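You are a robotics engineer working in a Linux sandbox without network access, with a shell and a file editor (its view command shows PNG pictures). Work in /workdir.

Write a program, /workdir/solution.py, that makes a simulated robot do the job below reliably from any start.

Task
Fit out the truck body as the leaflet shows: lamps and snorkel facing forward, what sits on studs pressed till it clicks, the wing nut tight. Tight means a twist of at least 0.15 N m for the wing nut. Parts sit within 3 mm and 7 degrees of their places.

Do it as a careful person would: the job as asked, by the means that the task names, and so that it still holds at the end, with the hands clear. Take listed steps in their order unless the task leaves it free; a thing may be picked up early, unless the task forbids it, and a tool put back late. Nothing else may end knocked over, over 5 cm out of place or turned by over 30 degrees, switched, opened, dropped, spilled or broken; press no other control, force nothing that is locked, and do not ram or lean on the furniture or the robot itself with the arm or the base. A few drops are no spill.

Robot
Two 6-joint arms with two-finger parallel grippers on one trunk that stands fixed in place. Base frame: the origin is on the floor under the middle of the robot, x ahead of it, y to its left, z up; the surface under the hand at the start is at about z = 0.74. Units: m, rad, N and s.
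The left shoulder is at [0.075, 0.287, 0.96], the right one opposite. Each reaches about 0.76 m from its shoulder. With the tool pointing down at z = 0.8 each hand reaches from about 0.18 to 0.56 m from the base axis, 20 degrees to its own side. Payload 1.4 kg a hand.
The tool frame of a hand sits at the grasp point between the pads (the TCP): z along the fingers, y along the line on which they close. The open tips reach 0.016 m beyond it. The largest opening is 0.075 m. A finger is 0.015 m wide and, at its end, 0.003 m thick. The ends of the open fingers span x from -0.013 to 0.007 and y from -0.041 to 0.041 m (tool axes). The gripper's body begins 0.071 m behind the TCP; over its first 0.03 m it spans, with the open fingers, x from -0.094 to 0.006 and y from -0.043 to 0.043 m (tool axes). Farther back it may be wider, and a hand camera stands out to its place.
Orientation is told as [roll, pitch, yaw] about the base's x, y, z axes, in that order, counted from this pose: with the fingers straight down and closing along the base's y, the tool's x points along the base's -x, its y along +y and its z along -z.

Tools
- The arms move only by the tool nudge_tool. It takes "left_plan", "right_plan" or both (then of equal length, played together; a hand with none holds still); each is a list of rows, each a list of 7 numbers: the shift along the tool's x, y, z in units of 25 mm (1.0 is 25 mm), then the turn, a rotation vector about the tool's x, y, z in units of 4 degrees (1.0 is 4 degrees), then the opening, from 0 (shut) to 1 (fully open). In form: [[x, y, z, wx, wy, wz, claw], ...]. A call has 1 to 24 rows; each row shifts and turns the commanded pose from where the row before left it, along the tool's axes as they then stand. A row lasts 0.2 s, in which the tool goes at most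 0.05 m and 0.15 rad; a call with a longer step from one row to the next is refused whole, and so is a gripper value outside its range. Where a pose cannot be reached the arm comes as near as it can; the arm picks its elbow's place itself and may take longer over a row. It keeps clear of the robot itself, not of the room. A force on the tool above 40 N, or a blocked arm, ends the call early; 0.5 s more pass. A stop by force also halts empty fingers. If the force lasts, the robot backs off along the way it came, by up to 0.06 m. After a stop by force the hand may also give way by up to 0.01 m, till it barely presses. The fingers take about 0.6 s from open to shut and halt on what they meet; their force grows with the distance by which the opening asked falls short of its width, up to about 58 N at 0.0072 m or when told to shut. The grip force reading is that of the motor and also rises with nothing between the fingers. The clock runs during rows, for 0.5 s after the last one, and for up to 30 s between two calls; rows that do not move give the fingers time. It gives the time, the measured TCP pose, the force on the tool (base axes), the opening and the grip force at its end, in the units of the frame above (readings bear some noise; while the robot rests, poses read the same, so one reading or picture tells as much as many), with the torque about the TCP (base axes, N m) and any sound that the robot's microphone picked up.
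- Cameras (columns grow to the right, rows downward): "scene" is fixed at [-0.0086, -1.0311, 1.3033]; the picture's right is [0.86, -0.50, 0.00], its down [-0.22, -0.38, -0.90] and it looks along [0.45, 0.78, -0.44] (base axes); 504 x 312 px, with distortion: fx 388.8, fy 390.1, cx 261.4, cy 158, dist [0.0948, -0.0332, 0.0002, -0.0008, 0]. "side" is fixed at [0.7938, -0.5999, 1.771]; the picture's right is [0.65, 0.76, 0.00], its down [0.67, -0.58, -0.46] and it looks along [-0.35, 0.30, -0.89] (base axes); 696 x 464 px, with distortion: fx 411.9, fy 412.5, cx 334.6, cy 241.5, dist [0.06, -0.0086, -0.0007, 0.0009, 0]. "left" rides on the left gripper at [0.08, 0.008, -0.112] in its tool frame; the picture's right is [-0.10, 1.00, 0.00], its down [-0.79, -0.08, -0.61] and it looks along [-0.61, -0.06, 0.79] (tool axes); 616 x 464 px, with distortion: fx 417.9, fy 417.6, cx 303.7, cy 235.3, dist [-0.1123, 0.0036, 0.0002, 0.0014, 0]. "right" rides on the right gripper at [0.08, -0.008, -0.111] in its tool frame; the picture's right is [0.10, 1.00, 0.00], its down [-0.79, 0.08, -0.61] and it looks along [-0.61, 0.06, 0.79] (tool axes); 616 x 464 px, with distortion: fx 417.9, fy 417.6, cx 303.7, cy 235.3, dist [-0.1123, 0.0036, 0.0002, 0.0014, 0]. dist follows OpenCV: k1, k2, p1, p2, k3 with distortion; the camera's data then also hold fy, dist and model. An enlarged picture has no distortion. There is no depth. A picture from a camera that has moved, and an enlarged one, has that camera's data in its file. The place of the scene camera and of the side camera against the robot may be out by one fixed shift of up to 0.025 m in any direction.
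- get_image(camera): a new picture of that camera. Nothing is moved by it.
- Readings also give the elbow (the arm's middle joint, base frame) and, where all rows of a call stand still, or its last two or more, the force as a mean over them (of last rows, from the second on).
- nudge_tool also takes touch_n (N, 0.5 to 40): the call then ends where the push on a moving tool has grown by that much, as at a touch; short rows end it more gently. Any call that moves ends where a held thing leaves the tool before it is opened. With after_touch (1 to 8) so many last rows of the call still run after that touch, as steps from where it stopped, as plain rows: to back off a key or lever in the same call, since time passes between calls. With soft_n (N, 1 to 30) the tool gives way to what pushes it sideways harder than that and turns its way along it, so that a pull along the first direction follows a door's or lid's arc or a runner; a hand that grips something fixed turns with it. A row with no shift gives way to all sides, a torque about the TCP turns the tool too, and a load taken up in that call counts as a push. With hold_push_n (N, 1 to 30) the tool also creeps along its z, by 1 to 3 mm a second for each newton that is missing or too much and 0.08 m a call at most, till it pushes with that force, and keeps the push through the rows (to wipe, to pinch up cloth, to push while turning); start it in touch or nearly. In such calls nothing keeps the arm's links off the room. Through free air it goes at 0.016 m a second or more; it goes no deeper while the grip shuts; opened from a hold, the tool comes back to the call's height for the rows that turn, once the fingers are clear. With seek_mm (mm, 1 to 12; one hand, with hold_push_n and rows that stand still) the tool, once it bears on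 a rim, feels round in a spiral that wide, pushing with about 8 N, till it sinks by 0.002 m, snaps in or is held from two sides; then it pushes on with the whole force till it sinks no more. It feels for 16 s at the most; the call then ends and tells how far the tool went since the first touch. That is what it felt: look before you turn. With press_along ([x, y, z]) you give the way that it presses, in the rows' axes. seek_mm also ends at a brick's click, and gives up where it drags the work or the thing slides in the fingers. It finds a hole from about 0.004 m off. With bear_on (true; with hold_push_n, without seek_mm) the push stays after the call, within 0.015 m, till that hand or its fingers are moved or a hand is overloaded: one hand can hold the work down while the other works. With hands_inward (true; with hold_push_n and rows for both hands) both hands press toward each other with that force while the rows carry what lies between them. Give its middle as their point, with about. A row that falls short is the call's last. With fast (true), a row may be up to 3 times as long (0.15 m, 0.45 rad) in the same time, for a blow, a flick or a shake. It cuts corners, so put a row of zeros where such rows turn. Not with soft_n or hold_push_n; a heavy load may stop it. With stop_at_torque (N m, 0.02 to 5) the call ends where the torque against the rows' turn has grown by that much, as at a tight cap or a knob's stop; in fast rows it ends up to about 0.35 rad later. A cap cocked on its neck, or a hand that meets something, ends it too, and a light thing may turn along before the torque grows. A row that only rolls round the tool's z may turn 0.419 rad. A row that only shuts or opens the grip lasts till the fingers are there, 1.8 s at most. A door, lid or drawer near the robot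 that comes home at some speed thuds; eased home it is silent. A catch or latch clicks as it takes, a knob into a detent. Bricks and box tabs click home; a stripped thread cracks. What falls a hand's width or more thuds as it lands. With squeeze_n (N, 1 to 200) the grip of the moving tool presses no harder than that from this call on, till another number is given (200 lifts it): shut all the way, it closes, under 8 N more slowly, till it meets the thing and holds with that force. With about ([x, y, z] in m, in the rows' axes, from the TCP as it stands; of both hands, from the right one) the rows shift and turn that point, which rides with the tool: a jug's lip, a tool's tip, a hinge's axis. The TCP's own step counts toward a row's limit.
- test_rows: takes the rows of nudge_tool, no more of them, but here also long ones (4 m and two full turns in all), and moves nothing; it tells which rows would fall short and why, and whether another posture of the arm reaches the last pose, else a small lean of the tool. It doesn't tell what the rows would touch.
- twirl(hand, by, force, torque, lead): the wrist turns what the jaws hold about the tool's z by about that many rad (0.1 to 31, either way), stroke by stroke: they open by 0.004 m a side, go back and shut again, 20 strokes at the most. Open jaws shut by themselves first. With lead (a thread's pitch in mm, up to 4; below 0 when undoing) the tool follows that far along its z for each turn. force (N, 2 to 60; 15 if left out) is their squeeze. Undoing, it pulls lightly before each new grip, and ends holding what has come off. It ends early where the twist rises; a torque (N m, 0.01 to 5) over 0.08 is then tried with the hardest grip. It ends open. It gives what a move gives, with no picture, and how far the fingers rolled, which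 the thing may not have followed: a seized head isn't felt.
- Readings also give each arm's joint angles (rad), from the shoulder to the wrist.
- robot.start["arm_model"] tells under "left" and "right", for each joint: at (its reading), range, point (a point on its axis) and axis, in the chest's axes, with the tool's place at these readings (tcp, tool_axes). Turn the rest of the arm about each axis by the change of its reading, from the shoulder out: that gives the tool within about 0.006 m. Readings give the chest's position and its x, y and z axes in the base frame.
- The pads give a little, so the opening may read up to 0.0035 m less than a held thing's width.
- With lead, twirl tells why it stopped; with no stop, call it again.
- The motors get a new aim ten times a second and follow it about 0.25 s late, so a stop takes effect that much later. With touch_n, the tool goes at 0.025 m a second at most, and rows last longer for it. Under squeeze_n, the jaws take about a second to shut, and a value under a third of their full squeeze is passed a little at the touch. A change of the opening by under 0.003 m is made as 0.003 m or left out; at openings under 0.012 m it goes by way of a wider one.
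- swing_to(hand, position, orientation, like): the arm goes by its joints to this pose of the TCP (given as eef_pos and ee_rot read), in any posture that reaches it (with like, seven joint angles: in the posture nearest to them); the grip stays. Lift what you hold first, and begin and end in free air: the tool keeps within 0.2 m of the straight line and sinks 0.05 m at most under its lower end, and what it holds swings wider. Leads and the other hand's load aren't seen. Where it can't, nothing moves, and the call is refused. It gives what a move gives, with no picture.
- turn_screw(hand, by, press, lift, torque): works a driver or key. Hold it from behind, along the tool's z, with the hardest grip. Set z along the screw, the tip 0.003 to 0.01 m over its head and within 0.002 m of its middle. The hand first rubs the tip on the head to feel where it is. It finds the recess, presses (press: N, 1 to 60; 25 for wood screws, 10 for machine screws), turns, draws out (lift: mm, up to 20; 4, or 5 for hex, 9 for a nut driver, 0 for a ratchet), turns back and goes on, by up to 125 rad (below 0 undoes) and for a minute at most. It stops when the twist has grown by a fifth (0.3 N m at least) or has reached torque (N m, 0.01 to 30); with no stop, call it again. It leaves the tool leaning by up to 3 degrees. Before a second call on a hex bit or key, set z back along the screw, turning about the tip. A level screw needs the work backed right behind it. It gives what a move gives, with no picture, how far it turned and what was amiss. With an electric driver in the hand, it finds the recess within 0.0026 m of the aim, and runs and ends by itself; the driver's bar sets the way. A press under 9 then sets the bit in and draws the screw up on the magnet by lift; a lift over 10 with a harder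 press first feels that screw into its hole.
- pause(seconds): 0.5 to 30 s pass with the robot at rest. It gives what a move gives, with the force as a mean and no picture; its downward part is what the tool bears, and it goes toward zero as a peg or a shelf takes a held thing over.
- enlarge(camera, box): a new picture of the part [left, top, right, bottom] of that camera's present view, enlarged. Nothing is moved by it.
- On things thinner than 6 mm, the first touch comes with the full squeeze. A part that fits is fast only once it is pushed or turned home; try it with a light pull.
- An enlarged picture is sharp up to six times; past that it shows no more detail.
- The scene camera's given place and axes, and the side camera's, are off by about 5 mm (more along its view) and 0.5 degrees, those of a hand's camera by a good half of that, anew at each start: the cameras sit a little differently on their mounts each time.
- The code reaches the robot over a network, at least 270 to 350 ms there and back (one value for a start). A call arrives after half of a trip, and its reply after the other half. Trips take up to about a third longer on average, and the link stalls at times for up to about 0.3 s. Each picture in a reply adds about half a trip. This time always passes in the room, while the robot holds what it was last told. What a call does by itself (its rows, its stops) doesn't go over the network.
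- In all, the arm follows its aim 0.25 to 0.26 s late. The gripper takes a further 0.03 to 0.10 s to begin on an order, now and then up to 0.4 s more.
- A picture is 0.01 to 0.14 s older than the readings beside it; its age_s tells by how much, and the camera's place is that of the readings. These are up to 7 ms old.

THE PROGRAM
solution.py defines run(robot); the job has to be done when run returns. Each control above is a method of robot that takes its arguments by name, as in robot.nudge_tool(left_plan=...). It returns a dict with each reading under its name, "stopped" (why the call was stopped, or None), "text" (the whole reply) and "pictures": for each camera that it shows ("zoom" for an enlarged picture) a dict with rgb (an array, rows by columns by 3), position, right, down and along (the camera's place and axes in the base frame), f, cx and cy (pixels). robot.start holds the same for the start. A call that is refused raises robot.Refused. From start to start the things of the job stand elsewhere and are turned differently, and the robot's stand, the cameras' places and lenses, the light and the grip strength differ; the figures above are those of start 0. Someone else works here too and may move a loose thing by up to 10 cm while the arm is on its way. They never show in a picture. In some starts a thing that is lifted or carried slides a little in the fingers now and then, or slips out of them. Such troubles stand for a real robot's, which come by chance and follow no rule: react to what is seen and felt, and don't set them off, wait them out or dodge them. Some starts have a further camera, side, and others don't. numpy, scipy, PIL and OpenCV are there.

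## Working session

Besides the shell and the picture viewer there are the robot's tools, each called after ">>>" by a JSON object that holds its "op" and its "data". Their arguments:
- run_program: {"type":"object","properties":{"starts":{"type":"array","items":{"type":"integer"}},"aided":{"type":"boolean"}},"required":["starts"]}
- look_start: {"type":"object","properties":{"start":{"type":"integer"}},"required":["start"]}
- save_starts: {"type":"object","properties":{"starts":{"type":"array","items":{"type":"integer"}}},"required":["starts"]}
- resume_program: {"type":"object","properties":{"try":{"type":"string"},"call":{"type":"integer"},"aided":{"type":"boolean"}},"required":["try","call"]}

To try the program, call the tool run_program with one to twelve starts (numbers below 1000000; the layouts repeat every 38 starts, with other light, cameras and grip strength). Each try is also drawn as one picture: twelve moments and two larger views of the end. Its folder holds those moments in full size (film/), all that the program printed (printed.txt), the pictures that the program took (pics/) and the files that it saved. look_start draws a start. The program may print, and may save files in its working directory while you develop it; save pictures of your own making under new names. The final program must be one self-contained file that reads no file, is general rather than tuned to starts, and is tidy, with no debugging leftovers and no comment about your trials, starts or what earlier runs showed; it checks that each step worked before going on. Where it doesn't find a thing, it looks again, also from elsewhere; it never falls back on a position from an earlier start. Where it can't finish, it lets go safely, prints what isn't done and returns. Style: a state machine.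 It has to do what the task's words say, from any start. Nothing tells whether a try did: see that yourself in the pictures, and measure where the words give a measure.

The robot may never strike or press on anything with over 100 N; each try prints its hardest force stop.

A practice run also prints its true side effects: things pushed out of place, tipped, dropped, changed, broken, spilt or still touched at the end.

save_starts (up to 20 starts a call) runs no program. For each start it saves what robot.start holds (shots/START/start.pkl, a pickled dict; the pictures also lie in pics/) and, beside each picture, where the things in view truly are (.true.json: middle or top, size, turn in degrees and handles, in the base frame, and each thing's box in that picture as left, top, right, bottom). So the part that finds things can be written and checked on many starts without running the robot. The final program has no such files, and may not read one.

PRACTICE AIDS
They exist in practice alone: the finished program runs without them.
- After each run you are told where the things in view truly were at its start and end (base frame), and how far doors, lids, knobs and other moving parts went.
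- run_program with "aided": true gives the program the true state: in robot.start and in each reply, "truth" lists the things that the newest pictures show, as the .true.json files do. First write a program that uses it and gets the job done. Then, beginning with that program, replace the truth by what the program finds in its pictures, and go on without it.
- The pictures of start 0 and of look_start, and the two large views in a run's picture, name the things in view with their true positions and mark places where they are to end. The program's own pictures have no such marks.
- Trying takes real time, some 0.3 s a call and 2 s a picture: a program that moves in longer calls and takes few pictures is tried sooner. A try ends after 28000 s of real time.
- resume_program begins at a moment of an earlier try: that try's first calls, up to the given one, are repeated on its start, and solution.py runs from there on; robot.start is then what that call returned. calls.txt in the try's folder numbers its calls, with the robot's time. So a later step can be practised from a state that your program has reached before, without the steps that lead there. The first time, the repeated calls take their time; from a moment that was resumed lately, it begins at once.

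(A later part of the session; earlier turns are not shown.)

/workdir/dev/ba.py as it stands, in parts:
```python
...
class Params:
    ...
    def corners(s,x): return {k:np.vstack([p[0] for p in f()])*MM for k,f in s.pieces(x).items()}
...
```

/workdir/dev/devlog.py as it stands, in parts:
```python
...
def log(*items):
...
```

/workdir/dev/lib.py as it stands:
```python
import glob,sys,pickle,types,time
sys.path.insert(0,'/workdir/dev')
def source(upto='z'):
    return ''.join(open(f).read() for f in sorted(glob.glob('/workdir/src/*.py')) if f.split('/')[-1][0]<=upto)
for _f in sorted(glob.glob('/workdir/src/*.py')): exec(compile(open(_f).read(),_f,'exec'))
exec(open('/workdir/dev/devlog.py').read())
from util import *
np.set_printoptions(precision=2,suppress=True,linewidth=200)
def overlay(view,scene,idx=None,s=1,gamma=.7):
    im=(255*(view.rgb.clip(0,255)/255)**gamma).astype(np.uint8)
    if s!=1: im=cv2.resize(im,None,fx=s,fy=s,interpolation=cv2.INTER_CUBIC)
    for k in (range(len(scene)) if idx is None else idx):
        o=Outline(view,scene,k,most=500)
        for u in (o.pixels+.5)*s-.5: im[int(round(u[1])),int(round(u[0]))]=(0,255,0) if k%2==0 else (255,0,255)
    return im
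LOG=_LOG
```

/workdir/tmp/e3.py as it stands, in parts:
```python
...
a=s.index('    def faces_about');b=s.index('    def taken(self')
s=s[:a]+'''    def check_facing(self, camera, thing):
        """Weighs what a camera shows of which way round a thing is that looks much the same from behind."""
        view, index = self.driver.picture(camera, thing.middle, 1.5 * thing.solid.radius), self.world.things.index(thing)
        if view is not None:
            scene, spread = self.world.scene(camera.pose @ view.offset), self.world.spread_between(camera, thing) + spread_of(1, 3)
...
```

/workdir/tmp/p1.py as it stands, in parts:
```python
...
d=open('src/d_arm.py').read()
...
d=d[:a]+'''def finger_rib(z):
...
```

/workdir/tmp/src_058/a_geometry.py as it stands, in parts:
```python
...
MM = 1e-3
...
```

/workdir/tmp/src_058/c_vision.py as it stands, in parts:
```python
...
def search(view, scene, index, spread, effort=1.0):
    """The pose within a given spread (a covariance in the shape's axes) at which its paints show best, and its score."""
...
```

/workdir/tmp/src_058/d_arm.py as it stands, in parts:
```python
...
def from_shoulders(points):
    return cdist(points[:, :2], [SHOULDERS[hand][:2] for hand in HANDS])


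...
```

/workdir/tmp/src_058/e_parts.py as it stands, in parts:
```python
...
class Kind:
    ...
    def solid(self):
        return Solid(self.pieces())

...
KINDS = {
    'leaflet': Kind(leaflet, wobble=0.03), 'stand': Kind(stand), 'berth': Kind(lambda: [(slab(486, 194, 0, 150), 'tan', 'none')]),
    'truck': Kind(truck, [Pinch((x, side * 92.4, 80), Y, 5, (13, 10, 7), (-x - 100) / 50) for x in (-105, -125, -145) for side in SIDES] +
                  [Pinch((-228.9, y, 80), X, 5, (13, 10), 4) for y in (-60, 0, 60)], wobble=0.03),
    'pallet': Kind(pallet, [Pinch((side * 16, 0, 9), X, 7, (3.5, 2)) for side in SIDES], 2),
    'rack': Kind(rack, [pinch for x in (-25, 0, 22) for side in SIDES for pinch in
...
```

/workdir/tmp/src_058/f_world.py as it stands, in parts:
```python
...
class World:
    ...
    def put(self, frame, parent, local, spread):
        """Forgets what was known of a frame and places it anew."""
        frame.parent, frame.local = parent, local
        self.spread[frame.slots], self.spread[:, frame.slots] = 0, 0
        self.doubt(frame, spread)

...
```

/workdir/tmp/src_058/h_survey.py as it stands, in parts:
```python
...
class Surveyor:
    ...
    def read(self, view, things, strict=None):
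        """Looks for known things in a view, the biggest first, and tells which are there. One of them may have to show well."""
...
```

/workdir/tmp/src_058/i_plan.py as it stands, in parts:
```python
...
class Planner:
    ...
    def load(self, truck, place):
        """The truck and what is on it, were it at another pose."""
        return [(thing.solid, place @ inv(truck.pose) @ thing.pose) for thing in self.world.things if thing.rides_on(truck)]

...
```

View /workdir/tmp/a.png

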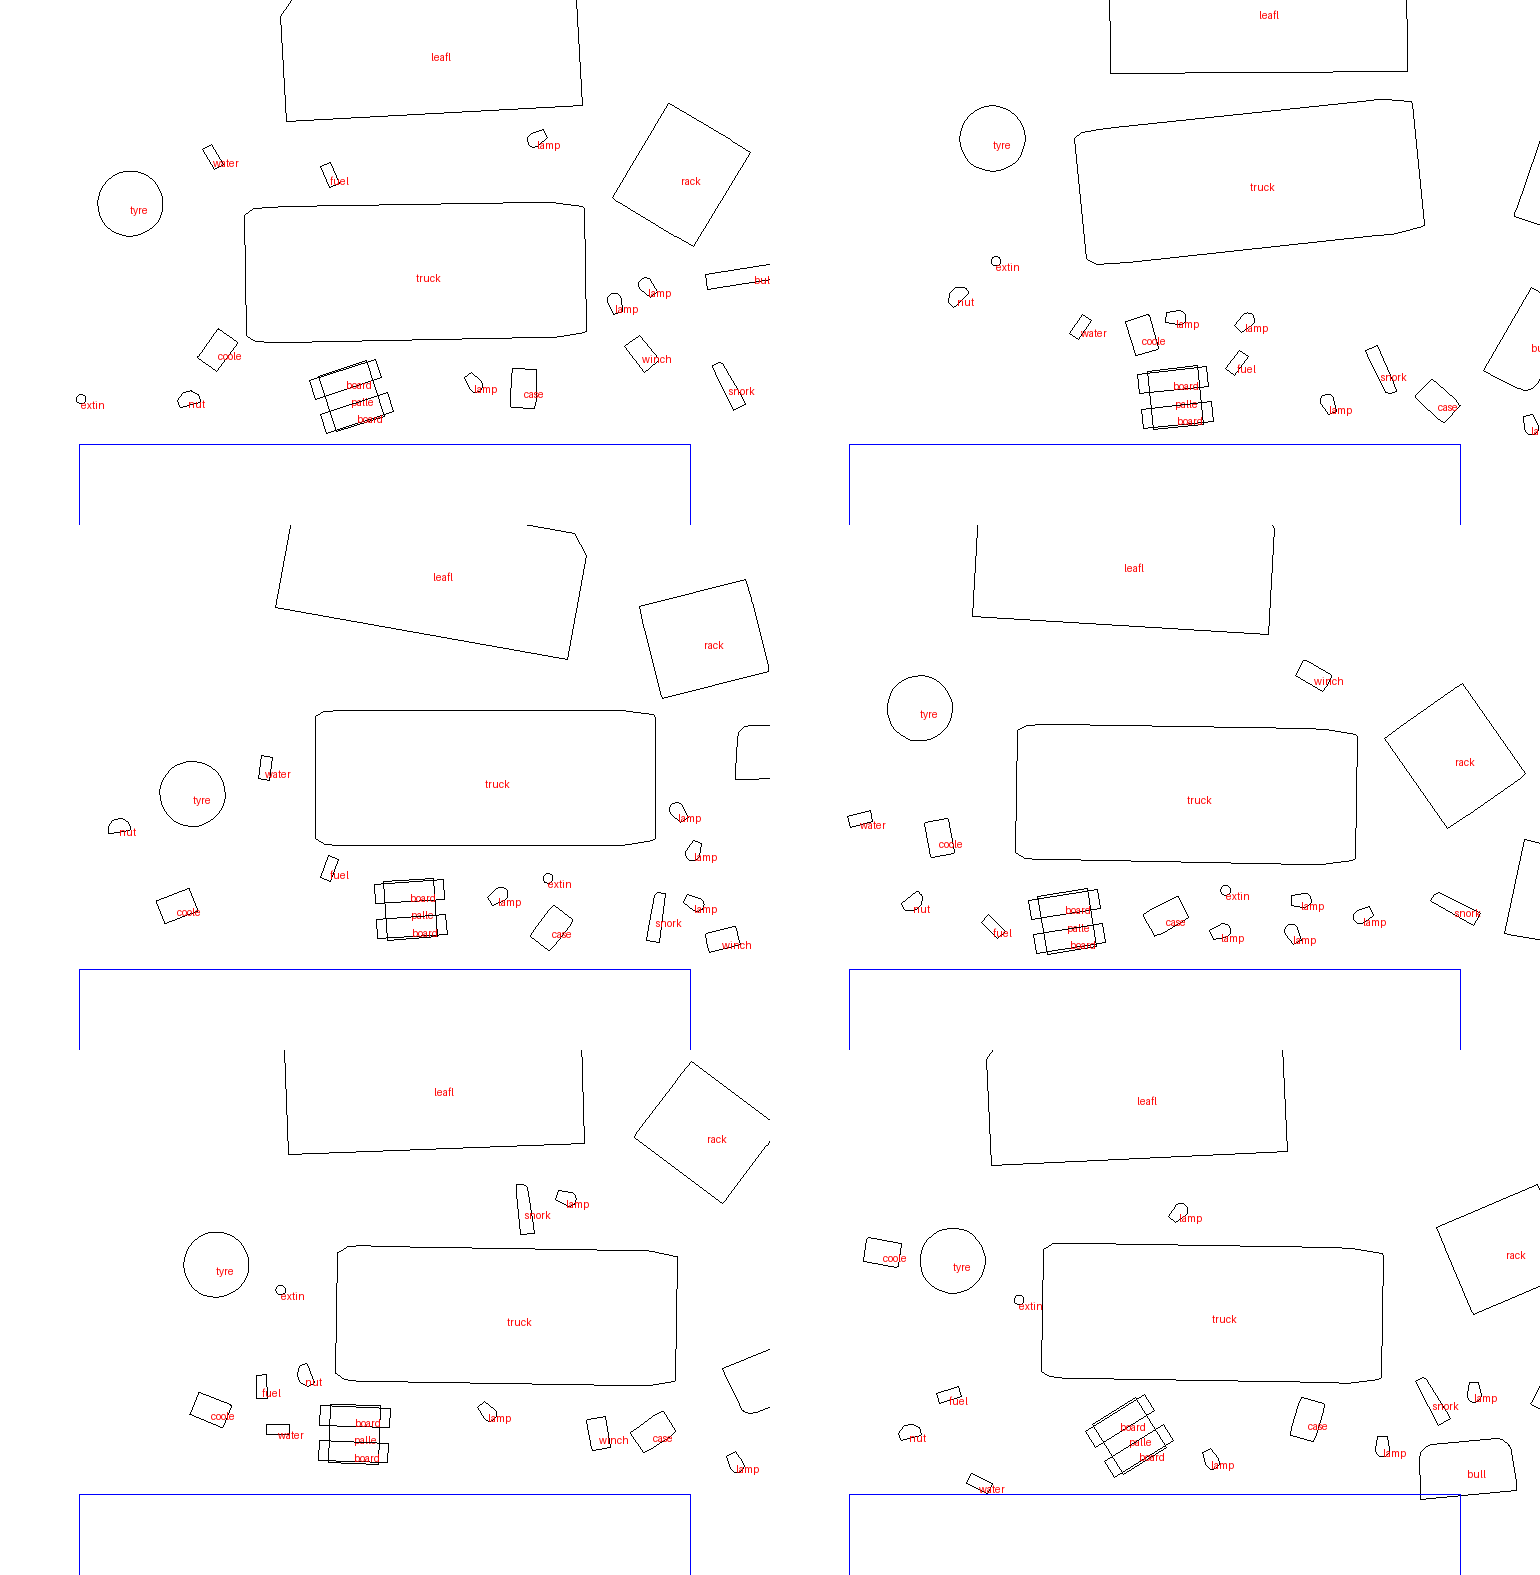

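```bash
cd /workdir; ls runs/058_start70 | head -20; F=$(ls runs/058_start70/*.txt); echo $F; grep -m12 -A8 "TAKE lamp" runs/058_start70/log.txt 2>/dev/null | head -30 | cut -c1-150; cat dev/g.sh
```

```text
c001_identify.z
c002_identify.z
c003_identify.z
c004_identify.z
c005_identify.z
c006_identify.z
c007_identify.z
c008_identify.z
c009_identify.z
c010_identify.z
c011_identify.z
c012_identify.z
c013_identify.z
c014_identify.z
c015_identify.z
c016_identify.z
c017_identify.z
c018_identify.z
c019_identify.z
c020_identify.z
runs/058_start70/calls.txt runs/058_start70/log.txt runs/058_start70/printed.txt
 702.4 TAKE lamp right (2.5, 0, 18.6) [0 1 0] lean 37.65 q [-0.63 0.77 2.07 0.71 1.09 0.77]
 714.2    grid right 0.79 1135.33 10.13
 714.2    see right bull bar  0.63 129.03 9.81 [-0.97 0.84 -0.94 0.99 0.60 -0.46]
 714.2    see right lamp  0.68 158.64 1.77 [0.15 0.54 -0.03 0.62 0.14 -0.58]
 714.2    -> v160_714_right.jpg
 714.2    see right lamp wide 0.85 150.26 4.51 [-1.43 0.41 -0.80 1.15 -2.00 -0.83]
 714.2    -> v161_714_right.jpg
 718.2    see right lamp wide 0.87 158.88 3.62 [-0.07 0.94 -0.45 1.05 -1.76 -0.39]
 718.2    -> v162_718_right.jpg
--
 754.2 TAKE lamp left (2.5, 0, 18.6) [0 0.97 0.26] lean 15.02 q [-0.78 0.99 1.24 0.60 1.57 -1.66]
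 774.5    finger left 0.73 0.41 1.67 [-0.09 0.02 -0.34]
 774.5    grid left 0.80 934.38 5.77
 774.5    see left truck  0.60 188.81 3.14 [-0.06 -0.62 -0.65 0.21 -0.04 0.20]
 774.5    see left leaflet  0.71 54.06 25.23 [0.78 -0.24 1.42 -0.09 -0.11 0.14]
 774.5    see left board  0.81 53.09 0.48 [0.28 -0.06 -0.66 0.08 -0.14 -0.06]
 774.5    see left case  0.89 13.41 0.13 [-0.39 0.48 2.68 0.54 -0.01 -0.48]
 774.5    see left lamp wide 0.83 135.63 11.10 [2.61 2.09 0.05 0.24 -1.10 -4.99]
 774.5    -> v169_774_left.jpg
--
 825.1 TAKE lamp right (2.5, 0, 18.6) [0 0.97 -0.26] lean 37.63 q [-0.08 0.69 2.27 0.54 2.13 -0.92]
 839.3    grid right 0.73 959.70 5.97
 839.3    see right bull bar  0.70 175.76 20.49 [0.91 0.18 0.58 0.55 1.32 -0.59]
 839.3    see right snorkel  0.85 221.01 0.52 [0.49 0.76 -0.11 -0.30 0.02 0.10]
 839.3    see right lamp  0.74 161.08 3.25 [2.54 -0.31 0.60 -0.70 0.17 0.64]
 839.3    -> v179_839_right.jpg
 839.3    see right lamp  0.87 154.00 4.46 [1.49 -0.25 0.17 -0.37 -1.86 1.14]
 839.3    -> v180_839_right.jpg
 843.1    see right lamp wide 0.88 161.01 2.33 [1.08 0.12 0.10 -0.24 -1.79 0.34]
--
#!/bin/bash
# g.sh run [pattern]: the main events of a run
grep -nE "${2:-TROUBLE|PLAN|TAKE|FIT|ENTERED|LEFT|POKE|PUT|!!|keep|press|Error}" /workdir/runs/$1*/log.txt | sed 's/^.*log.txt://; s/; the commanded.*//' | cut -c1-${3:-175}
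```

```bash
cd /workdir; cat > tmp/t31.py <<'E'
import glob,re,collections,numpy as np
good=collections.defaultdict(list);bad=[]
for f in sorted(glob.glob('runs/05[4-8]_*/log.txt')):
    L=open(f).read().splitlines();cur=None
    for k,l in enumerate(L):
        m=re.match(r'\s*([\d.]+) TAKE (.+?) (left|right) ',l)
        if m: cur=dict(t=m[1],n=m[2],h=m[3],q=[]);continue
        if cur is None: continue
        m=re.match(r'\s*([\d.]+)\s+see (left|right) %s (wide)? ([\d.]+) '%cur['n'],l)
        if m and m[2]==cur['h']: cur['q'].append(float(m[4]))
        if ' shut ' in l: cur['shut']=l.split()[2:5];cur['qs']=list(cur['q'])
        if 'in hand' in l or ' tow ' in l or ' PUT ' in l:
            if 'qs' in cur: good[cur['n']].append((cur['qs'],f[5:-8],cur['t']))
            cur=None
        elif 'TROUBLE' in l:
            bad.append((f[5:-8],cur['t'],cur['n'],cur.get('qs',cur['q']),cur.get('shut'),l.split('TROUBLE')[1][:45]));cur=None
for n,g in good.items():
    best=np.array([max(q[1:] or [0]) for q,_,_ in g]);low=np.array([min(q[1:] or [0]) for q,_,_ in g])
    print(f'{n:13s}',len(g),'best',np.percentile(best,(0,2,10,50)).round(2),'low',np.percentile(low,(0,2,10,50)).round(2),[(r,t) for (q,r,t),b in zip(g,best) if b<.6][:4])
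for b in bad:
    if 'missed' in b[5] or 'not in the' in b[5] or 'does not' in b[5]: print(*b)
E
python tmp/t31.py
```

```text
tyre          52 best [0.64 0.67 0.72 0.76] low [0.54 0.6  0.65 0.73] []
extinguisher  51 best [0.64 0.69 0.7  0.75] low [0.6  0.64 0.67 0.73] []
truck         97 best [0. 0. 0. 0.] low [0. 0. 0. 0.] [('054_start15', '4852.3'), ('054_start22', '3154.6'), ('054_start3', '1569.2'), ('054_start3', '3985.2')]
rack          77 best [0.65 0.71 0.75 0.8 ] low [0.6  0.63 0.71 0.77] []
lamp          354 best [0.52 0.8  0.83 0.86] low [0.25 0.6  0.7  0.82] [('058_start70', '1282.1')]
board         140 best [0.58 0.78 0.81 0.85] low [0.13 0.34 0.75 0.82] [('054_start3', '2287.3')]
case          68 best [0.76 0.78 0.79 0.84] low [0.31 0.67 0.76 0.8 ] []
snorkel       126 best [0.57 0.72 0.76 0.83] low [0.16 0.38 0.68 0.79] [('055_start48', '2182.3')]
winch         96 best [0.   0.68 0.72 0.77] low [0.   0.62 0.7  0.75] [('057_start110', '1924.3')]
bull bar      98 best [0.6  0.6  0.65 0.73] low [0.45 0.54 0.59 0.69] []
water can     53 best [0.77 0.77 0.79 0.82] low [0.53 0.73 0.75 0.78] []
fuel can      64 best [0.73 0.73 0.77 0.82] low [0.3  0.67 0.72 0.8 ] []
cooler        71 best [0.7  0.74 0.8  0.86] low [0.11 0.48 0.73 0.82] []
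pallet        46 best [0.78 0.79 0.82 0.86] low [0.75 0.75 0.79 0.84] []
nut           74 best [0.76 0.79 0.81 0.84] low [0.69 0.77 0.78 0.81] []
054_start22 998.3 lamp [0.14] ['13.70', 'of', '20.00']  fetch the fingers missed the lamp
054_start3 1050.7 bull bar [0.59, 0.51, 0.56, 0.62, 0.55, 0.55] ['0.00', 'of', '8.00']  fetch the fingers missed the bull bar
054_start3 3277.9 nut [0.85, 0.85, 0.85, 0.82] ['12.20', 'of', '31.00']  fetch the fingers missed the nut
054_start3 3410.5 nut [0.81, 0.82, 0.81, 0.82] ['12.20', 'of', '31.00']  fetch the fingers missed the nut
054_start30 581.7 winch [0.76, 0.75, 0.76, 0.74] None  fetch the right arm does not get where it sh
054_start30 2487.5 cooler [0.85, 0.85, 0.85] None  fetch the right arm does not get where it sh
054_start4 550.1 pallet [0.86, 0.86, 0.87, 0.86] ['0.00', 'of', '7.00']  fetch the fingers missed the pallet
055_start42 1437.0 nut [0.8, 0.83, 0.81, 0.81] ['0.00', 'of', '31.60']  fetch the fingers missed the nut
055_start42 1625.6 nut [0.56, 0.63, 0.6, 0.57, 0.59] ['0.00', 'of', '31.60']  fetch the fingers missed the nut
055_start42 2817.1 nut [0.42, 0.53, 0.55, 0.6, 0.6] ['0.00', 'of', '31.60']  fetch the fingers missed the nut
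055_start44 1627.2 snorkel [0.73, 0.74, 0.72, 0.63] None  fetch the left arm does not get where it sho
055_start48 686.2 nut [0.85, 0.84, 0.84, 0.83] ['20.50', 'of', '31.60']  fetch the fingers missed the nut
055_start48 1378.5 lamp [0.8, 0.84, 0.83] None  fetch the right arm does not get where it sh
055_start48 2573.1 bull bar [0.7, 0.67, 0.7, 0.7] None  fetch the right arm does not get where it sh
055_start53 568.9 nut [0.82, 0.81, 0.84, 0.83] ['20.20', 'of', '31.60']  fetch the fingers missed the nut
055_start53 600.6 nut [0.63, 0.69, 0.7, 0.72] None  fetch the left arm does not get where it sho
055_start53 2870.4 tyre [0.72, 0.72, 0.75, 0.73] None  fetch the left arm does not get where it sho
055_start53 2980.3 nut [0.83, 0.64, 0.61, 0.6] ['20.20', 'of', '31.60']  fetch the fingers missed the nut
055_start53 3020.9 nut [0.79, 0.68, 0.68, 0.68] ['20.40', 'of', '31.60']  fetch the fingers missed the nut
055_start53 3163.8 nut [0.83, 0.82, 0.83, 0.83] ['0.00', 'of', '14.00']  fetch the fingers missed the nut
055_start53 3195.6 nut [0.82, 0.83, 0.78, 0.7] ['0.00', 'of', '14.00']  fetch the fingers missed the nut
055_start55 2790.2 snorkel [0.66, 0.68, 0.6, 0.65] None  fetch the left arm does not get where it sho
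055_start55 4150.4 nut [0.82, 0.84, 0.83, 0.81] ['0.00', 'of', '26.00']  fetch the fingers missed the nut
055_start58 73.7 board [0.67, 0.86, 0.86, 0.86, 0.85] ['0.00', 'of', '28.00']  fetch the fingers missed the board
055_start58 111.3 board [0.68, 0.86, 0.86, 0.86, 0.85] ['0.00', 'of', '28.00']  fetch the fingers missed the board
055_start58 198.9 board [0.87, 0.86, 0.85, 0.84] ['0.00', 'of', '28.00']  fetch the fingers missed the board
055_start58 226.0 board [0.86, 0.86, 0.85, 0.83] ['0.00', 'of', '28.00']  fetch the fingers missed the board
056_start47 2337.4 cooler [0.73, 0.8, 0.81, 0.53, 0.67] None  fetch the left arm does not get where it sho
056_start57 1864.7 snorkel [0.32, 0.33, 0.57, 0.69, 0.69] ['15.00', 'of', '11.40']  fetch the fingers missed the snorkel
056_start57 2417.0 fuel can [0.83, 0.83, 0.84, 0.84] None  fetch the left arm does not get where it sho
056_start63 792.1 lamp [0.72, 0.77, 0.85, 0.83, 0.82] None  fetch the right arm does not get where it sh
057_start102 1460.9 winch [0.77, 0.76, 0.78] None  fetch the right arm does not get where it sh
057_start61 1951.0 snorkel [0.82, 0.86, 0.83, 0.79] ['19.20', 'of', '11.40']  fetch the fingers missed the snorkel
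057_start61 2054.8 snorkel [0.84, 0.87, 0.87] None  fetch the right arm does not get where it sh
057_start66 119.2 board [0.87, 0.85, 0.86, 0.85, 0.84] None  fetch the right arm does not get where it sh
057_start66 2078.9 case [0.77, 0.82, 0.81] None  fetch the right arm does not get where it sh
057_start87 1333.0 board [0.83, 0.85, 0.82, 0.85] ['0.00', 'of', '36.00']  fetch the fingers missed the board
057_start88 1431.6 snorkel [0.84, 0.82, 0.8] None  fetch the right arm does not get where it sh
058_start103 1278.5 lamp [0.81, 0.81, 0.81, 0.8] None  fetch the right arm does not get where it sh
058_start125 1428.3 board [0.82, 0.82, 0.81, 0.79] ['0.00', 'of', '28.00']  fetch the fingers missed the board
058_start125 1462.2 board [0.34, 0.52, 0.49, 0.38, 0.45, 0.49, 0.46] None  fetch the right arm does not get where it sh
058_start70 825.1 lamp [0.74, 0.87, 0.88, 0.25, 0.51] ['13.20', 'of', '20.00']  fetch the fingers missed the lamp
058_start70 947.2 lamp [0.85, 0.73, 0.84, 0.84, 0.85] None  fetch the left arm does not get where it sho
058_start71 2290.2 bull bar [0.53, 0.54, 0.51, 0.53, 0.53, 0.54, 0.52] ['0.00', 'of', '8.00']  fetch the fingers missed the bull bar
058_start71 3315.2 nut [0.79, 0.84, 0.82, 0.81] ['12.20', 'of', '31.60']  fetch the fingers missed the nut
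058_start73 3002.2 nut [0.66, 0.73, 0.79, 0.76] ['19.70', 'of', '31.60']  fetch the fingers missed the nut
058_start73 3041.0 nut [0.55, 0.61, 0.57, 0.53, 0.56, 0.55] ['20.60', 'of', '31.60']  fetch the fingers missed the nut
058_start73 3079.2 nut [0.51, 0.76, 0.75, 0.69] None  fetch the left arm does not get where it sho
058_start75 2709.1 nut [0.84, 0.86, 0.82, 0.69] ['0.00', 'of', '12.00']  fetch the fingers missed the nut
058_start75 2746.8 nut [0.56, 0.62, 0.57, 0.54, 0.62] ['0.00', 'of', '24.00']  fetch the fingers missed the nut
058_start75 3270.0 nut [0.55, 0.63, 0.67, 0.68] ['0.00', 'of', '7.00']  fetch the fingers missed the nut
058_start75 3316.4 nut [0.63, 0.63, 0.59, 0.63] ['0.00', 'of', '7.00']  fetch the fingers missed the nut
```

```bash
cd /workdir; cat > tmp/t32.py <<'E'
import glob,re,sys
name=sys.argv[1]
for f in sorted(glob.glob(sys.argv[2])):
    L=open(f).read().splitlines();cur=None;out=[]
    for k,l in enumerate(L):
        m=re.match(r'\s*([\d.]+) TAKE (.+?) (left|right) (.*) lean ([\d.]+)',l)
        if m: cur=f'{float(m[1]):.0f}{m[3][0]} '+re.sub(r'(\.\d)\d',r'\1',m[4])+f' l{float(m[5]):.0f}' if m[2]==name else None;continue
        if cur is None: continue
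        if ' shut ' in l: w=l.split();cur+=f' {float(w[2]):.0f}/{float(w[4]):.0f}';e=l[l.index('['):]
        if 'in hand' in l or ' PUT ' in l: out.append(cur+' ok');cur=None
        elif 'TROUBLE' in l: out.append(cur+' XXX '+(e if 'missed' in l else l.split('TROUBLE')[1][7:30]));cur=None
    if any('XXX' in o for o in out) or len(sys.argv)>3:
        print(f[5:-8]);[print('   ',o) for o in out]
E
python tmp/t32.py nut 'runs/05[5-8]_*/log.txt' | head -70; python tmp/t32.py nut 'runs/05[5-8]_*/log.txt' all | grep " ok" | sed -E 's/^ *[0-9]+[lr] //; s/ l[0-9]+ .*//' | sort | uniq -c | sort -rn | head -12
```

```text
055_start42
    1437l (0, 0, 13) [0 1 0] l22 0/32 XXX [0.63 0.05 0.04 0.56 -0.60 -0.03]
    1626l (0, 0, 13) [0 1 0] l38 0/32 XXX [-1.44 1.65 -1.04 0.70 1.27 -0.01]
    2817l (0, 0, 13) [0 1 0] l27 0/32 XXX [-0.09 -0.24 0.21 0.25 -0.85 -1.16]
055_start48
    686l (-3, 0, 13) [0.1 0.9 0] l18 20/32 XXX [2.71 -0.92 4.37 0.12 0.98 1.00]
    3405l (0, 0, 13) [0 1 0] l31 XXX the nut is not where it
    3424l (-3, 0, 13) [0.1 0.9 0] l31 31/32 ok
    3479l (0, 0, 13) [0 1 0] l2 31/32 ok
055_start53
    569l (-3, 0, 13) [-0.1 0.9 0] l25 20/32 XXX [-2.59 0.02 6.48 -0.18 -0.09 0.74]
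    601l (-3, 0, 13) [-0.1 0.9 0] l31 XXX the left arm does not g
    2980l (-3, 0, 13) [-0.1 0.9 0] l10 20/32 XXX [3.99 3.60 4.61 -1.20 0.13 1.07]
    3021l (-3, 0, 13) [-0.1 0.9 0] l16 20/32 XXX [3.11 5.70 4.52 -2.87 0.80 0.07]
    3052l [-3.3 -5.3 13.2] [0.3 -0.9 -0.0] l14 XXX the nut is not where it
    3164l [-3.3 -4.9 8.3] [-0.1 0.5 0.8] l24 0/14 XXX [2.63 1.22 -1.90 0.07 0.60 -0.49]
    3196l [-3.5 -4.9 8.3] [-0.1 0.5 0.8] l24 0/14 XXX [1.69 1.42 -2.68 0.53 0.56 -0.07]
    3222l [-0.9 -3.6 7.3] [-0.0 0.3 0.9] l32 12/14 ok
    3263l (-3, 0, 13) [-0.1 0.9 0] l23 31/32 ok
    3312l (0, 0, 13) [0 1 0] l2 31/32 ok
055_start55
    4111r (0, 0, 13) [0 1 0] l16 31/32 XXX the right arm was stopp
    4150r [-2.7 3.6 7.9] [-0.2 0.7 0.6] l40 0/26 XXX [-4.03 -1.17 -1.95 0.32 -0.58 -0.19]
057_start62
    691r (-3, 0, 13) [0.1 0.9 0] l18 XXX the right arm cannot re
    691r (-3, 0, 13) [0.1 0.9 0] l18 XXX the right arm cannot re
    2971l (0, 0, 13) [0 1 0] l22 31/32 ok
    3025r (0, 0, 13) [0 1 0] l15 31/32 ok
058_start71
    3315l (-3, 0, 13) [0.1 0.9 0] l9 12/32 XXX [-0.03 2.59 1.29 -1.21 0.36 -0.62]
    3348l (0, 0, 13) [0 1 0] l8 XXX the nut is not where it
    3371r (0, 0, 6) [1 0 0] l23 13/14 ok
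058_start73
    3002l (-3, 0, 13) [0.1 0.9 0] l16 20/32 XXX [-1.61 4.35 -2.69 -0.86 0.45 0.48]
    3041l (0, 0, 13) [0 1 0] l16 21/32 XXX [-3.08 3.28 -3.68 1.63 0.40 -0.53]
    3079l (-3, 0, 13) [0.1 0.9 0] l12 XXX the left arm does not g
    3167r (-3, 0, 13) [0.1 0.9 0] l30 31/32 ok
    3253r (0, 0, 13) [0 1 0] l1 31/32 ok
058_start75
    2709l [-6.1 0.9 6.8] [0.3 -0.2 0.8] l51 0/12 XXX [-0.66 -1.92 -0.54 0.66 -0.13 -0.24]
    2747l [-3.8 -1.7 9.7] [0.0 -0.6 0.7] l50 0/24 XXX [0.03 0.20 -1.01 0.99 0.54 -0.45]
    3270l [-8.0 1.4 10.0] [0.4 -0.3 0.7] l54 0/7 XXX [0.47 -0.43 -1.05 -1.46 -1.26 0.97]
    3316l [-7.9 1.1 9.9] [0.4 -0.4 0.7] l54 0/7 XXX [0.20 -0.45 -1.04 -1.73 -0.96 2.34]
     32 (0, 0, 13) [0 1 0]
     12 (-3, 0, 13) [-0.1 0.9 0]
      9 (0, 0, 6) [1 0 0]
      8 (-3, 0, 13) [0.1 0.9 0]
      1 [1.0 -0.1 10.7] [-0.9 0.0 0.2]
      1 [-3.7 -5.2 8.7] [-0.1 0.7 0.6]
      1 [-1.3 5.0 7.1] [-0.0 0.8 0.4]
      1 [-1.2 1.8 5.5] [-0.1 -0.4 0.9]
      1 [-0.9 -3.6 7.3] [-0.0 0.3 0.9]
```

```bash
cd /workdir; grep -n "def wing_nut" -A12 src/b_shapes.py; python - <<'E'
exec(open('/workdir/dev/lib.py').read())
np.set_printoptions(precision=2,suppress=True,linewidth=200)
k=KINDS['nut']
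for l in k.lies: print(l[2], (l@k.solid.corners.T)[2].ptp()/MM if hasattr(np.ndarray,'ptp') else np.ptp((l@k.solid.corners.T)[2])/MM)
LAY=pickle.load(open('/workdir/L.pkl','rb'))
print(np.array([[p[2,:3] for n,p in LAY[i] if n=='nut'][0] for i in range(38)]).T)
E
```

```text
182:def wing_nut():
183-    wing = [(5, 1.7), (15.2, 7.8), (15.9, 12.1), (15.6, 17.1), (13.4, 18.7), (9.1, 17.7), (5, 10.9)]
184-    thick = 1.8
185-    return [(lathe([(6.5, 0), (6.9, 0.3), (6.8, 10.4), (6.5, 10.6)]), 'brass', 'outline')] + \
186-           [(prism([(side * u, v) for u, v in wing], 0, (-thick, thick)), 'brass', 'outline') for side in SIDES]
187-
188-
189-def leaflet():
190-    return [(prism([(0, 0), (2, 0), (151, 259), (149, 260)], 1, (-212, 212)), 'white', 'outline'),
191-            (prism([(6, 0), (180, 0), (130, 215)], 1, (-190, 190)), 'white', 'none')]
192-
193-
194-def finger():Traceback (most recent call last):
  File "<stdin>", line 4, in <module>
AttributeError: `ptp` was removed from the ndarray class in NumPy 2.0. Use np.ptp(arr, ...) instead.
```

```bash
cd /workdir; grep -nE "nut" runs/058_start75/log.txt | grep -vE "  see " | cut -c1-210 | head -30; grep -i "nut" runs/058_start75/printed.txt | head; python - <<'E'
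exec(open('/workdir/dev/lib.py').read())
np.set_printoptions(precision=2,suppress=True,linewidth=200)
LAY=pickle.load(open('/workdir/L.pkl','rb'))
print(np.array([[p[2,:3] for n,p in LAY[i] if n=='nut'][0] for i in range(38)]).T)
print(np.array([from_shoulders(np.array([p[:3,3] for n,p in LAY[i] if n=='nut'])).min() for i in range(38)]))
print([p[:3,3] for n,p in LAY[37] if n=='nut'])
E
```

```text
41:   0.0   identify left ('nut',) [0.73 0.18 0.75] nut q 0.86 l 2.05 shown 1.00 room 40.00 [0.73 0.18 0.75]
2289:2709.1 BERTH [0.38 -0.12] [0.42 -0.08] ['nut']
2290:2709.1 PLAN nut direct inf best inf further 0.00 take inf final 0.38 121
2291:2709.1 PLAN rescue nut 2.30 14.33
2292:2709.1 TAKE nut left [-6.19 0.93 6.88] [0.36 -0.29 0.89] lean 51.29 q [-0.19 1.32 0.84 0.16 1.41 -0.62]
2307:2741.6 TROUBLE fetch the fingers missed the nut
2309:2746.8 BERTH [0.38 -0.12] [0.44 -0.08] ['nut']
2310:2746.8 PLAN nut direct inf best inf further 0.00 take inf final 0.50 121
2311:2746.8 PLAN rescue nut 2.81 14.67
2312:2746.8 TAKE nut left [-3.81 -1.71 9.73] [0.07 -0.61 0.79] lean 49.74 q [-0.19 1.38 0.68 0.27 1.48 -0.17]
2334:2782.4 TROUBLE fetch the fingers missed the nut
2681:3215.1 PLAN nut direct inf best inf further 0.00 take inf final 0.15 76
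2682:3215.1 TROUBLE choose no hold on the nut was found
2685:3215.1 PLAN nut direct inf best inf further 0.00 take inf final 0.15 79
2686:3215.1 TROUBLE choose no hold on the nut was found
2744:3270.0 PLAN nut direct inf best inf further 0.00 take inf final 0.08 121
2745:3270.0 TROUBLE choose no hold on the nut was found
2748:3270.0 PLAN nut direct inf best inf further 0.00 take inf final 0.08 121
2749:3270.0 PLAN rescue nut 4.72 17.12
2750:3270.0 TAKE nut left [-8.03 1.41 10.03] [0.47 -0.39 0.79] lean 53.59 q [-0.13 1.45 0.58 0.23 1.62 -0.56]
2770:3311.2 TROUBLE fetch the fingers missed the nut
2773:3316.4 PLAN nut direct inf best inf further 0.00 take inf final 0.08 121
2774:3316.4 TROUBLE choose no hold on the nut was found
2777:3316.4 PLAN nut direct inf best inf further 0.00 take inf final 0.08 121
2778:3316.4 PLAN rescue nut 5.88 18.29
2779:3316.4 TAKE nut left [-7.93 1.13 9.98] [0.49 -0.41 0.77] lean 53.84 q [-0.13 1.45 0.60 0.21 1.59 -0.61]
2799:3347.7 TROUBLE fetch the fingers missed the nut
2802:3353.2 PLAN nut direct inf best inf further 0.00 take inf final 0.08 121
2803:3353.2 TROUBLE choose no hold on the nut was found
2806:3359.9 PLAN nut direct inf best inf further 0.00 take inf final 0.08 121
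[[-1.   -1.   -1.   -1.   -1.   -1.   -1.   -1.   -1.   -1.   -1.   -1.   -1.   -1.   -1.   -1.   -1.   -1.   -1.   -1.   -1.   -1.   -1.   -1.   -1.   -1.   -1.   -1.   -1.   -1.   -1.   -1.
  -1.   -1.   -1.   -1.   -1.   -1.  ]
 [ 0.    0.    0.    0.    0.    0.    0.    0.    0.    0.    0.    0.    0.    0.    0.    0.    0.    0.    0.    0.    0.    0.    0.    0.    0.    0.    0.    0.    0.    0.    0.    0.
   0.    0.    0.    0.    0.    0.  ]
 [-0.09 -0.09 -0.09 -0.09 -0.09 -0.09 -0.09 -0.09 -0.09 -0.09 -0.09 -0.09 -0.09 -0.09 -0.09 -0.09 -0.09 -0.09 -0.09 -0.09 -0.09 -0.09 -0.09 -0.09 -0.09 -0.09 -0.09 -0.09 -0.09 -0.09 -0.09 -0.09
  -0.09 -0.09 -0.09 -0.09 -0.09 -0.09]]
[0.3  0.42 0.18 0.2  0.31 0.21 0.35 0.36 0.19 0.25 0.5  0.32 0.41 0.33 0.38 0.19 0.29 0.32 0.54 0.2  0.41 0.27 0.32 0.36 0.42 0.47 0.32 0.29 0.32 0.61 0.37 0.68 0.32 0.29 0.47 0.25 0.21 0.67]
[array([0.72, 0.18, 0.75])]
```

```bash
cd /workdir; cat > tmp/t33.py <<'E'
import glob,re,collections,numpy as np
first=collections.defaultdict(list);put=collections.defaultdict(list);last=collections.defaultdict(list)
for f in sorted(glob.glob('runs/05[4-8]_*/log.txt')):
    L=open(f).read().splitlines();cur=None;pu=None
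    for k,l in enumerate(L):
        m=re.match(r'\s*([\d.]+) PUT (.+?) \[',l)
        if m: pu=dict(n=m[2],q=None,t=m[1])
        if pu:
            if 'landed' in l and pu['q'] is None: pu['q']=[]
            m=re.match(r'\s*([\d.]+)\s+see (left|right) %s (wide)? ([\d.]+) '%pu['n'],l)
            if m and pu['q'] is not None: pu['q'].append(float(m[4]))
            if re.search('keep|TROUBLE|PLAN|BERTH|scan',l):
                if pu['q']: put[pu['n']].append((max(pu['q']),f[5:-8],pu['t']))
                pu=None
        m=re.match(r'\s*([\d.]+) TAKE (.+?) (left|right) ',l)
        if m: cur=dict(t=m[1],n=m[2],h=m[3],q=[]);continue
        if cur is None: continue
        m=re.match(r'\s*([\d.]+)\s+see (left|right) %s (wide)? ([\d.]+) '%cur['n'],l)
        if m and m[2]==cur['h']: cur['q'].append((m[1],float(m[4])))
        if ' shut ' in l: cur['qs']=list(cur['q'])
        if 'in hand' in l or ' tow ' in l or ' PUT ' in l:
            if cur.get('qs'):
                q=cur['qs'];a=[v for t,v in q if t==q[0][0]]
                first[cur['n']].append((max(a[1:] or a),f[5:-8],cur['t']));last[cur['n']].append(min(max(v for t,v in q if t==u) for u,_ in q))
            cur=None
        elif 'TROUBLE' in l: cur=None
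for n,g in first.items():
    print(f'{n:13s}',len(g),np.sort([v[0] for v in g])[:7],'any',np.sort(last[n])[:5],'put',len(put[n]),np.sort([v[0] for v in put[n]])[:7])
E
python tmp/t33.py
```

```text
tyre          52 [0.64 0.67 0.67 0.67 0.71 0.71 0.71] any [0.6  0.61 0.62 0.63 0.64] put 20 [0.46 0.66 0.67 0.69 0.69 0.71 0.73]
extinguisher  51 [0.64 0.64 0.67 0.69 0.69 0.69 0.7 ] any [0.6  0.65 0.66 0.66 0.67] put 19 [0.16 0.7  0.7  0.7  0.71 0.71 0.71]
truck         97 [0.27 0.3  0.31 0.33 0.34 0.34 0.37] any [0.27 0.3  0.31 0.33 0.34] put 0 []
rack          77 [0.65 0.69 0.73 0.74 0.74 0.74 0.74] any [0.6  0.62 0.63 0.68 0.7 ] put 31 [0.67 0.7  0.7  0.71 0.73 0.74 0.75]
lamp          354 [0.52 0.7  0.78 0.79 0.8  0.8  0.8 ] any [0.5  0.57 0.65 0.7  0.72] put 212 [0.16 0.55 0.69 0.74 0.74 0.75 0.76]
board         140 [0.58 0.6  0.74 0.76 0.76 0.79 0.79] any [0.49 0.56 0.71 0.73 0.74] put 73 [0.52 0.57 0.77 0.8  0.81 0.81 0.81]
case          68 [0.76 0.76 0.77 0.78 0.78 0.79 0.79] any [0.65 0.71 0.73 0.75 0.75] put 33 [0.33 0.76 0.76 0.78 0.79 0.8  0.8 ]
snorkel       126 [0.51 0.57 0.67 0.69 0.7  0.73 0.74] any [0.51 0.55 0.6  0.62 0.66] put 90 [0.56 0.7  0.73 0.74 0.79 0.79 0.8 ]
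winch         95 [0.67 0.67 0.7  0.7  0.7  0.71 0.72] any [0.64 0.66 0.67 0.67 0.68] put 61 [0.2  0.68 0.7  0.71 0.71 0.71 0.71]
bull bar      98 [0.56 0.59 0.6  0.6  0.61 0.61 0.61] any [0.58 0.58 0.59 0.59 0.59] put 63 [0.2  0.35 0.43 0.53 0.56 0.57 0.59]
water can     53 [0.75 0.76 0.76 0.76 0.76 0.77 0.77] any [0.73 0.73 0.74 0.74 0.75] put 20 [0.75 0.77 0.78 0.78 0.78 0.78 0.78]
fuel can      64 [0.7  0.72 0.72 0.73 0.74 0.75 0.75] any [0.66 0.69 0.7  0.7  0.72] put 31 [0.72 0.73 0.73 0.74 0.74 0.75 0.76]
cooler        71 [0.7  0.74 0.74 0.75 0.77 0.77 0.79] any [0.66 0.68 0.72 0.73 0.73] put 39 [0.77 0.8  0.81 0.82 0.82 0.82 0.82]
pallet        46 [0.78 0.79 0.8  0.81 0.81 0.82 0.83] any [0.75 0.75 0.75 0.77 0.79] put 46 [0.77 0.8  0.8  0.8  0.8  0.81 0.82]
nut           74 [0.76 0.77 0.78 0.79 0.79 0.8  0.8 ] any [0.69 0.77 0.77 0.78 0.78] put 45 [0.51 0.77 0.79 0.8  0.8  0.8  0.8 ]
```

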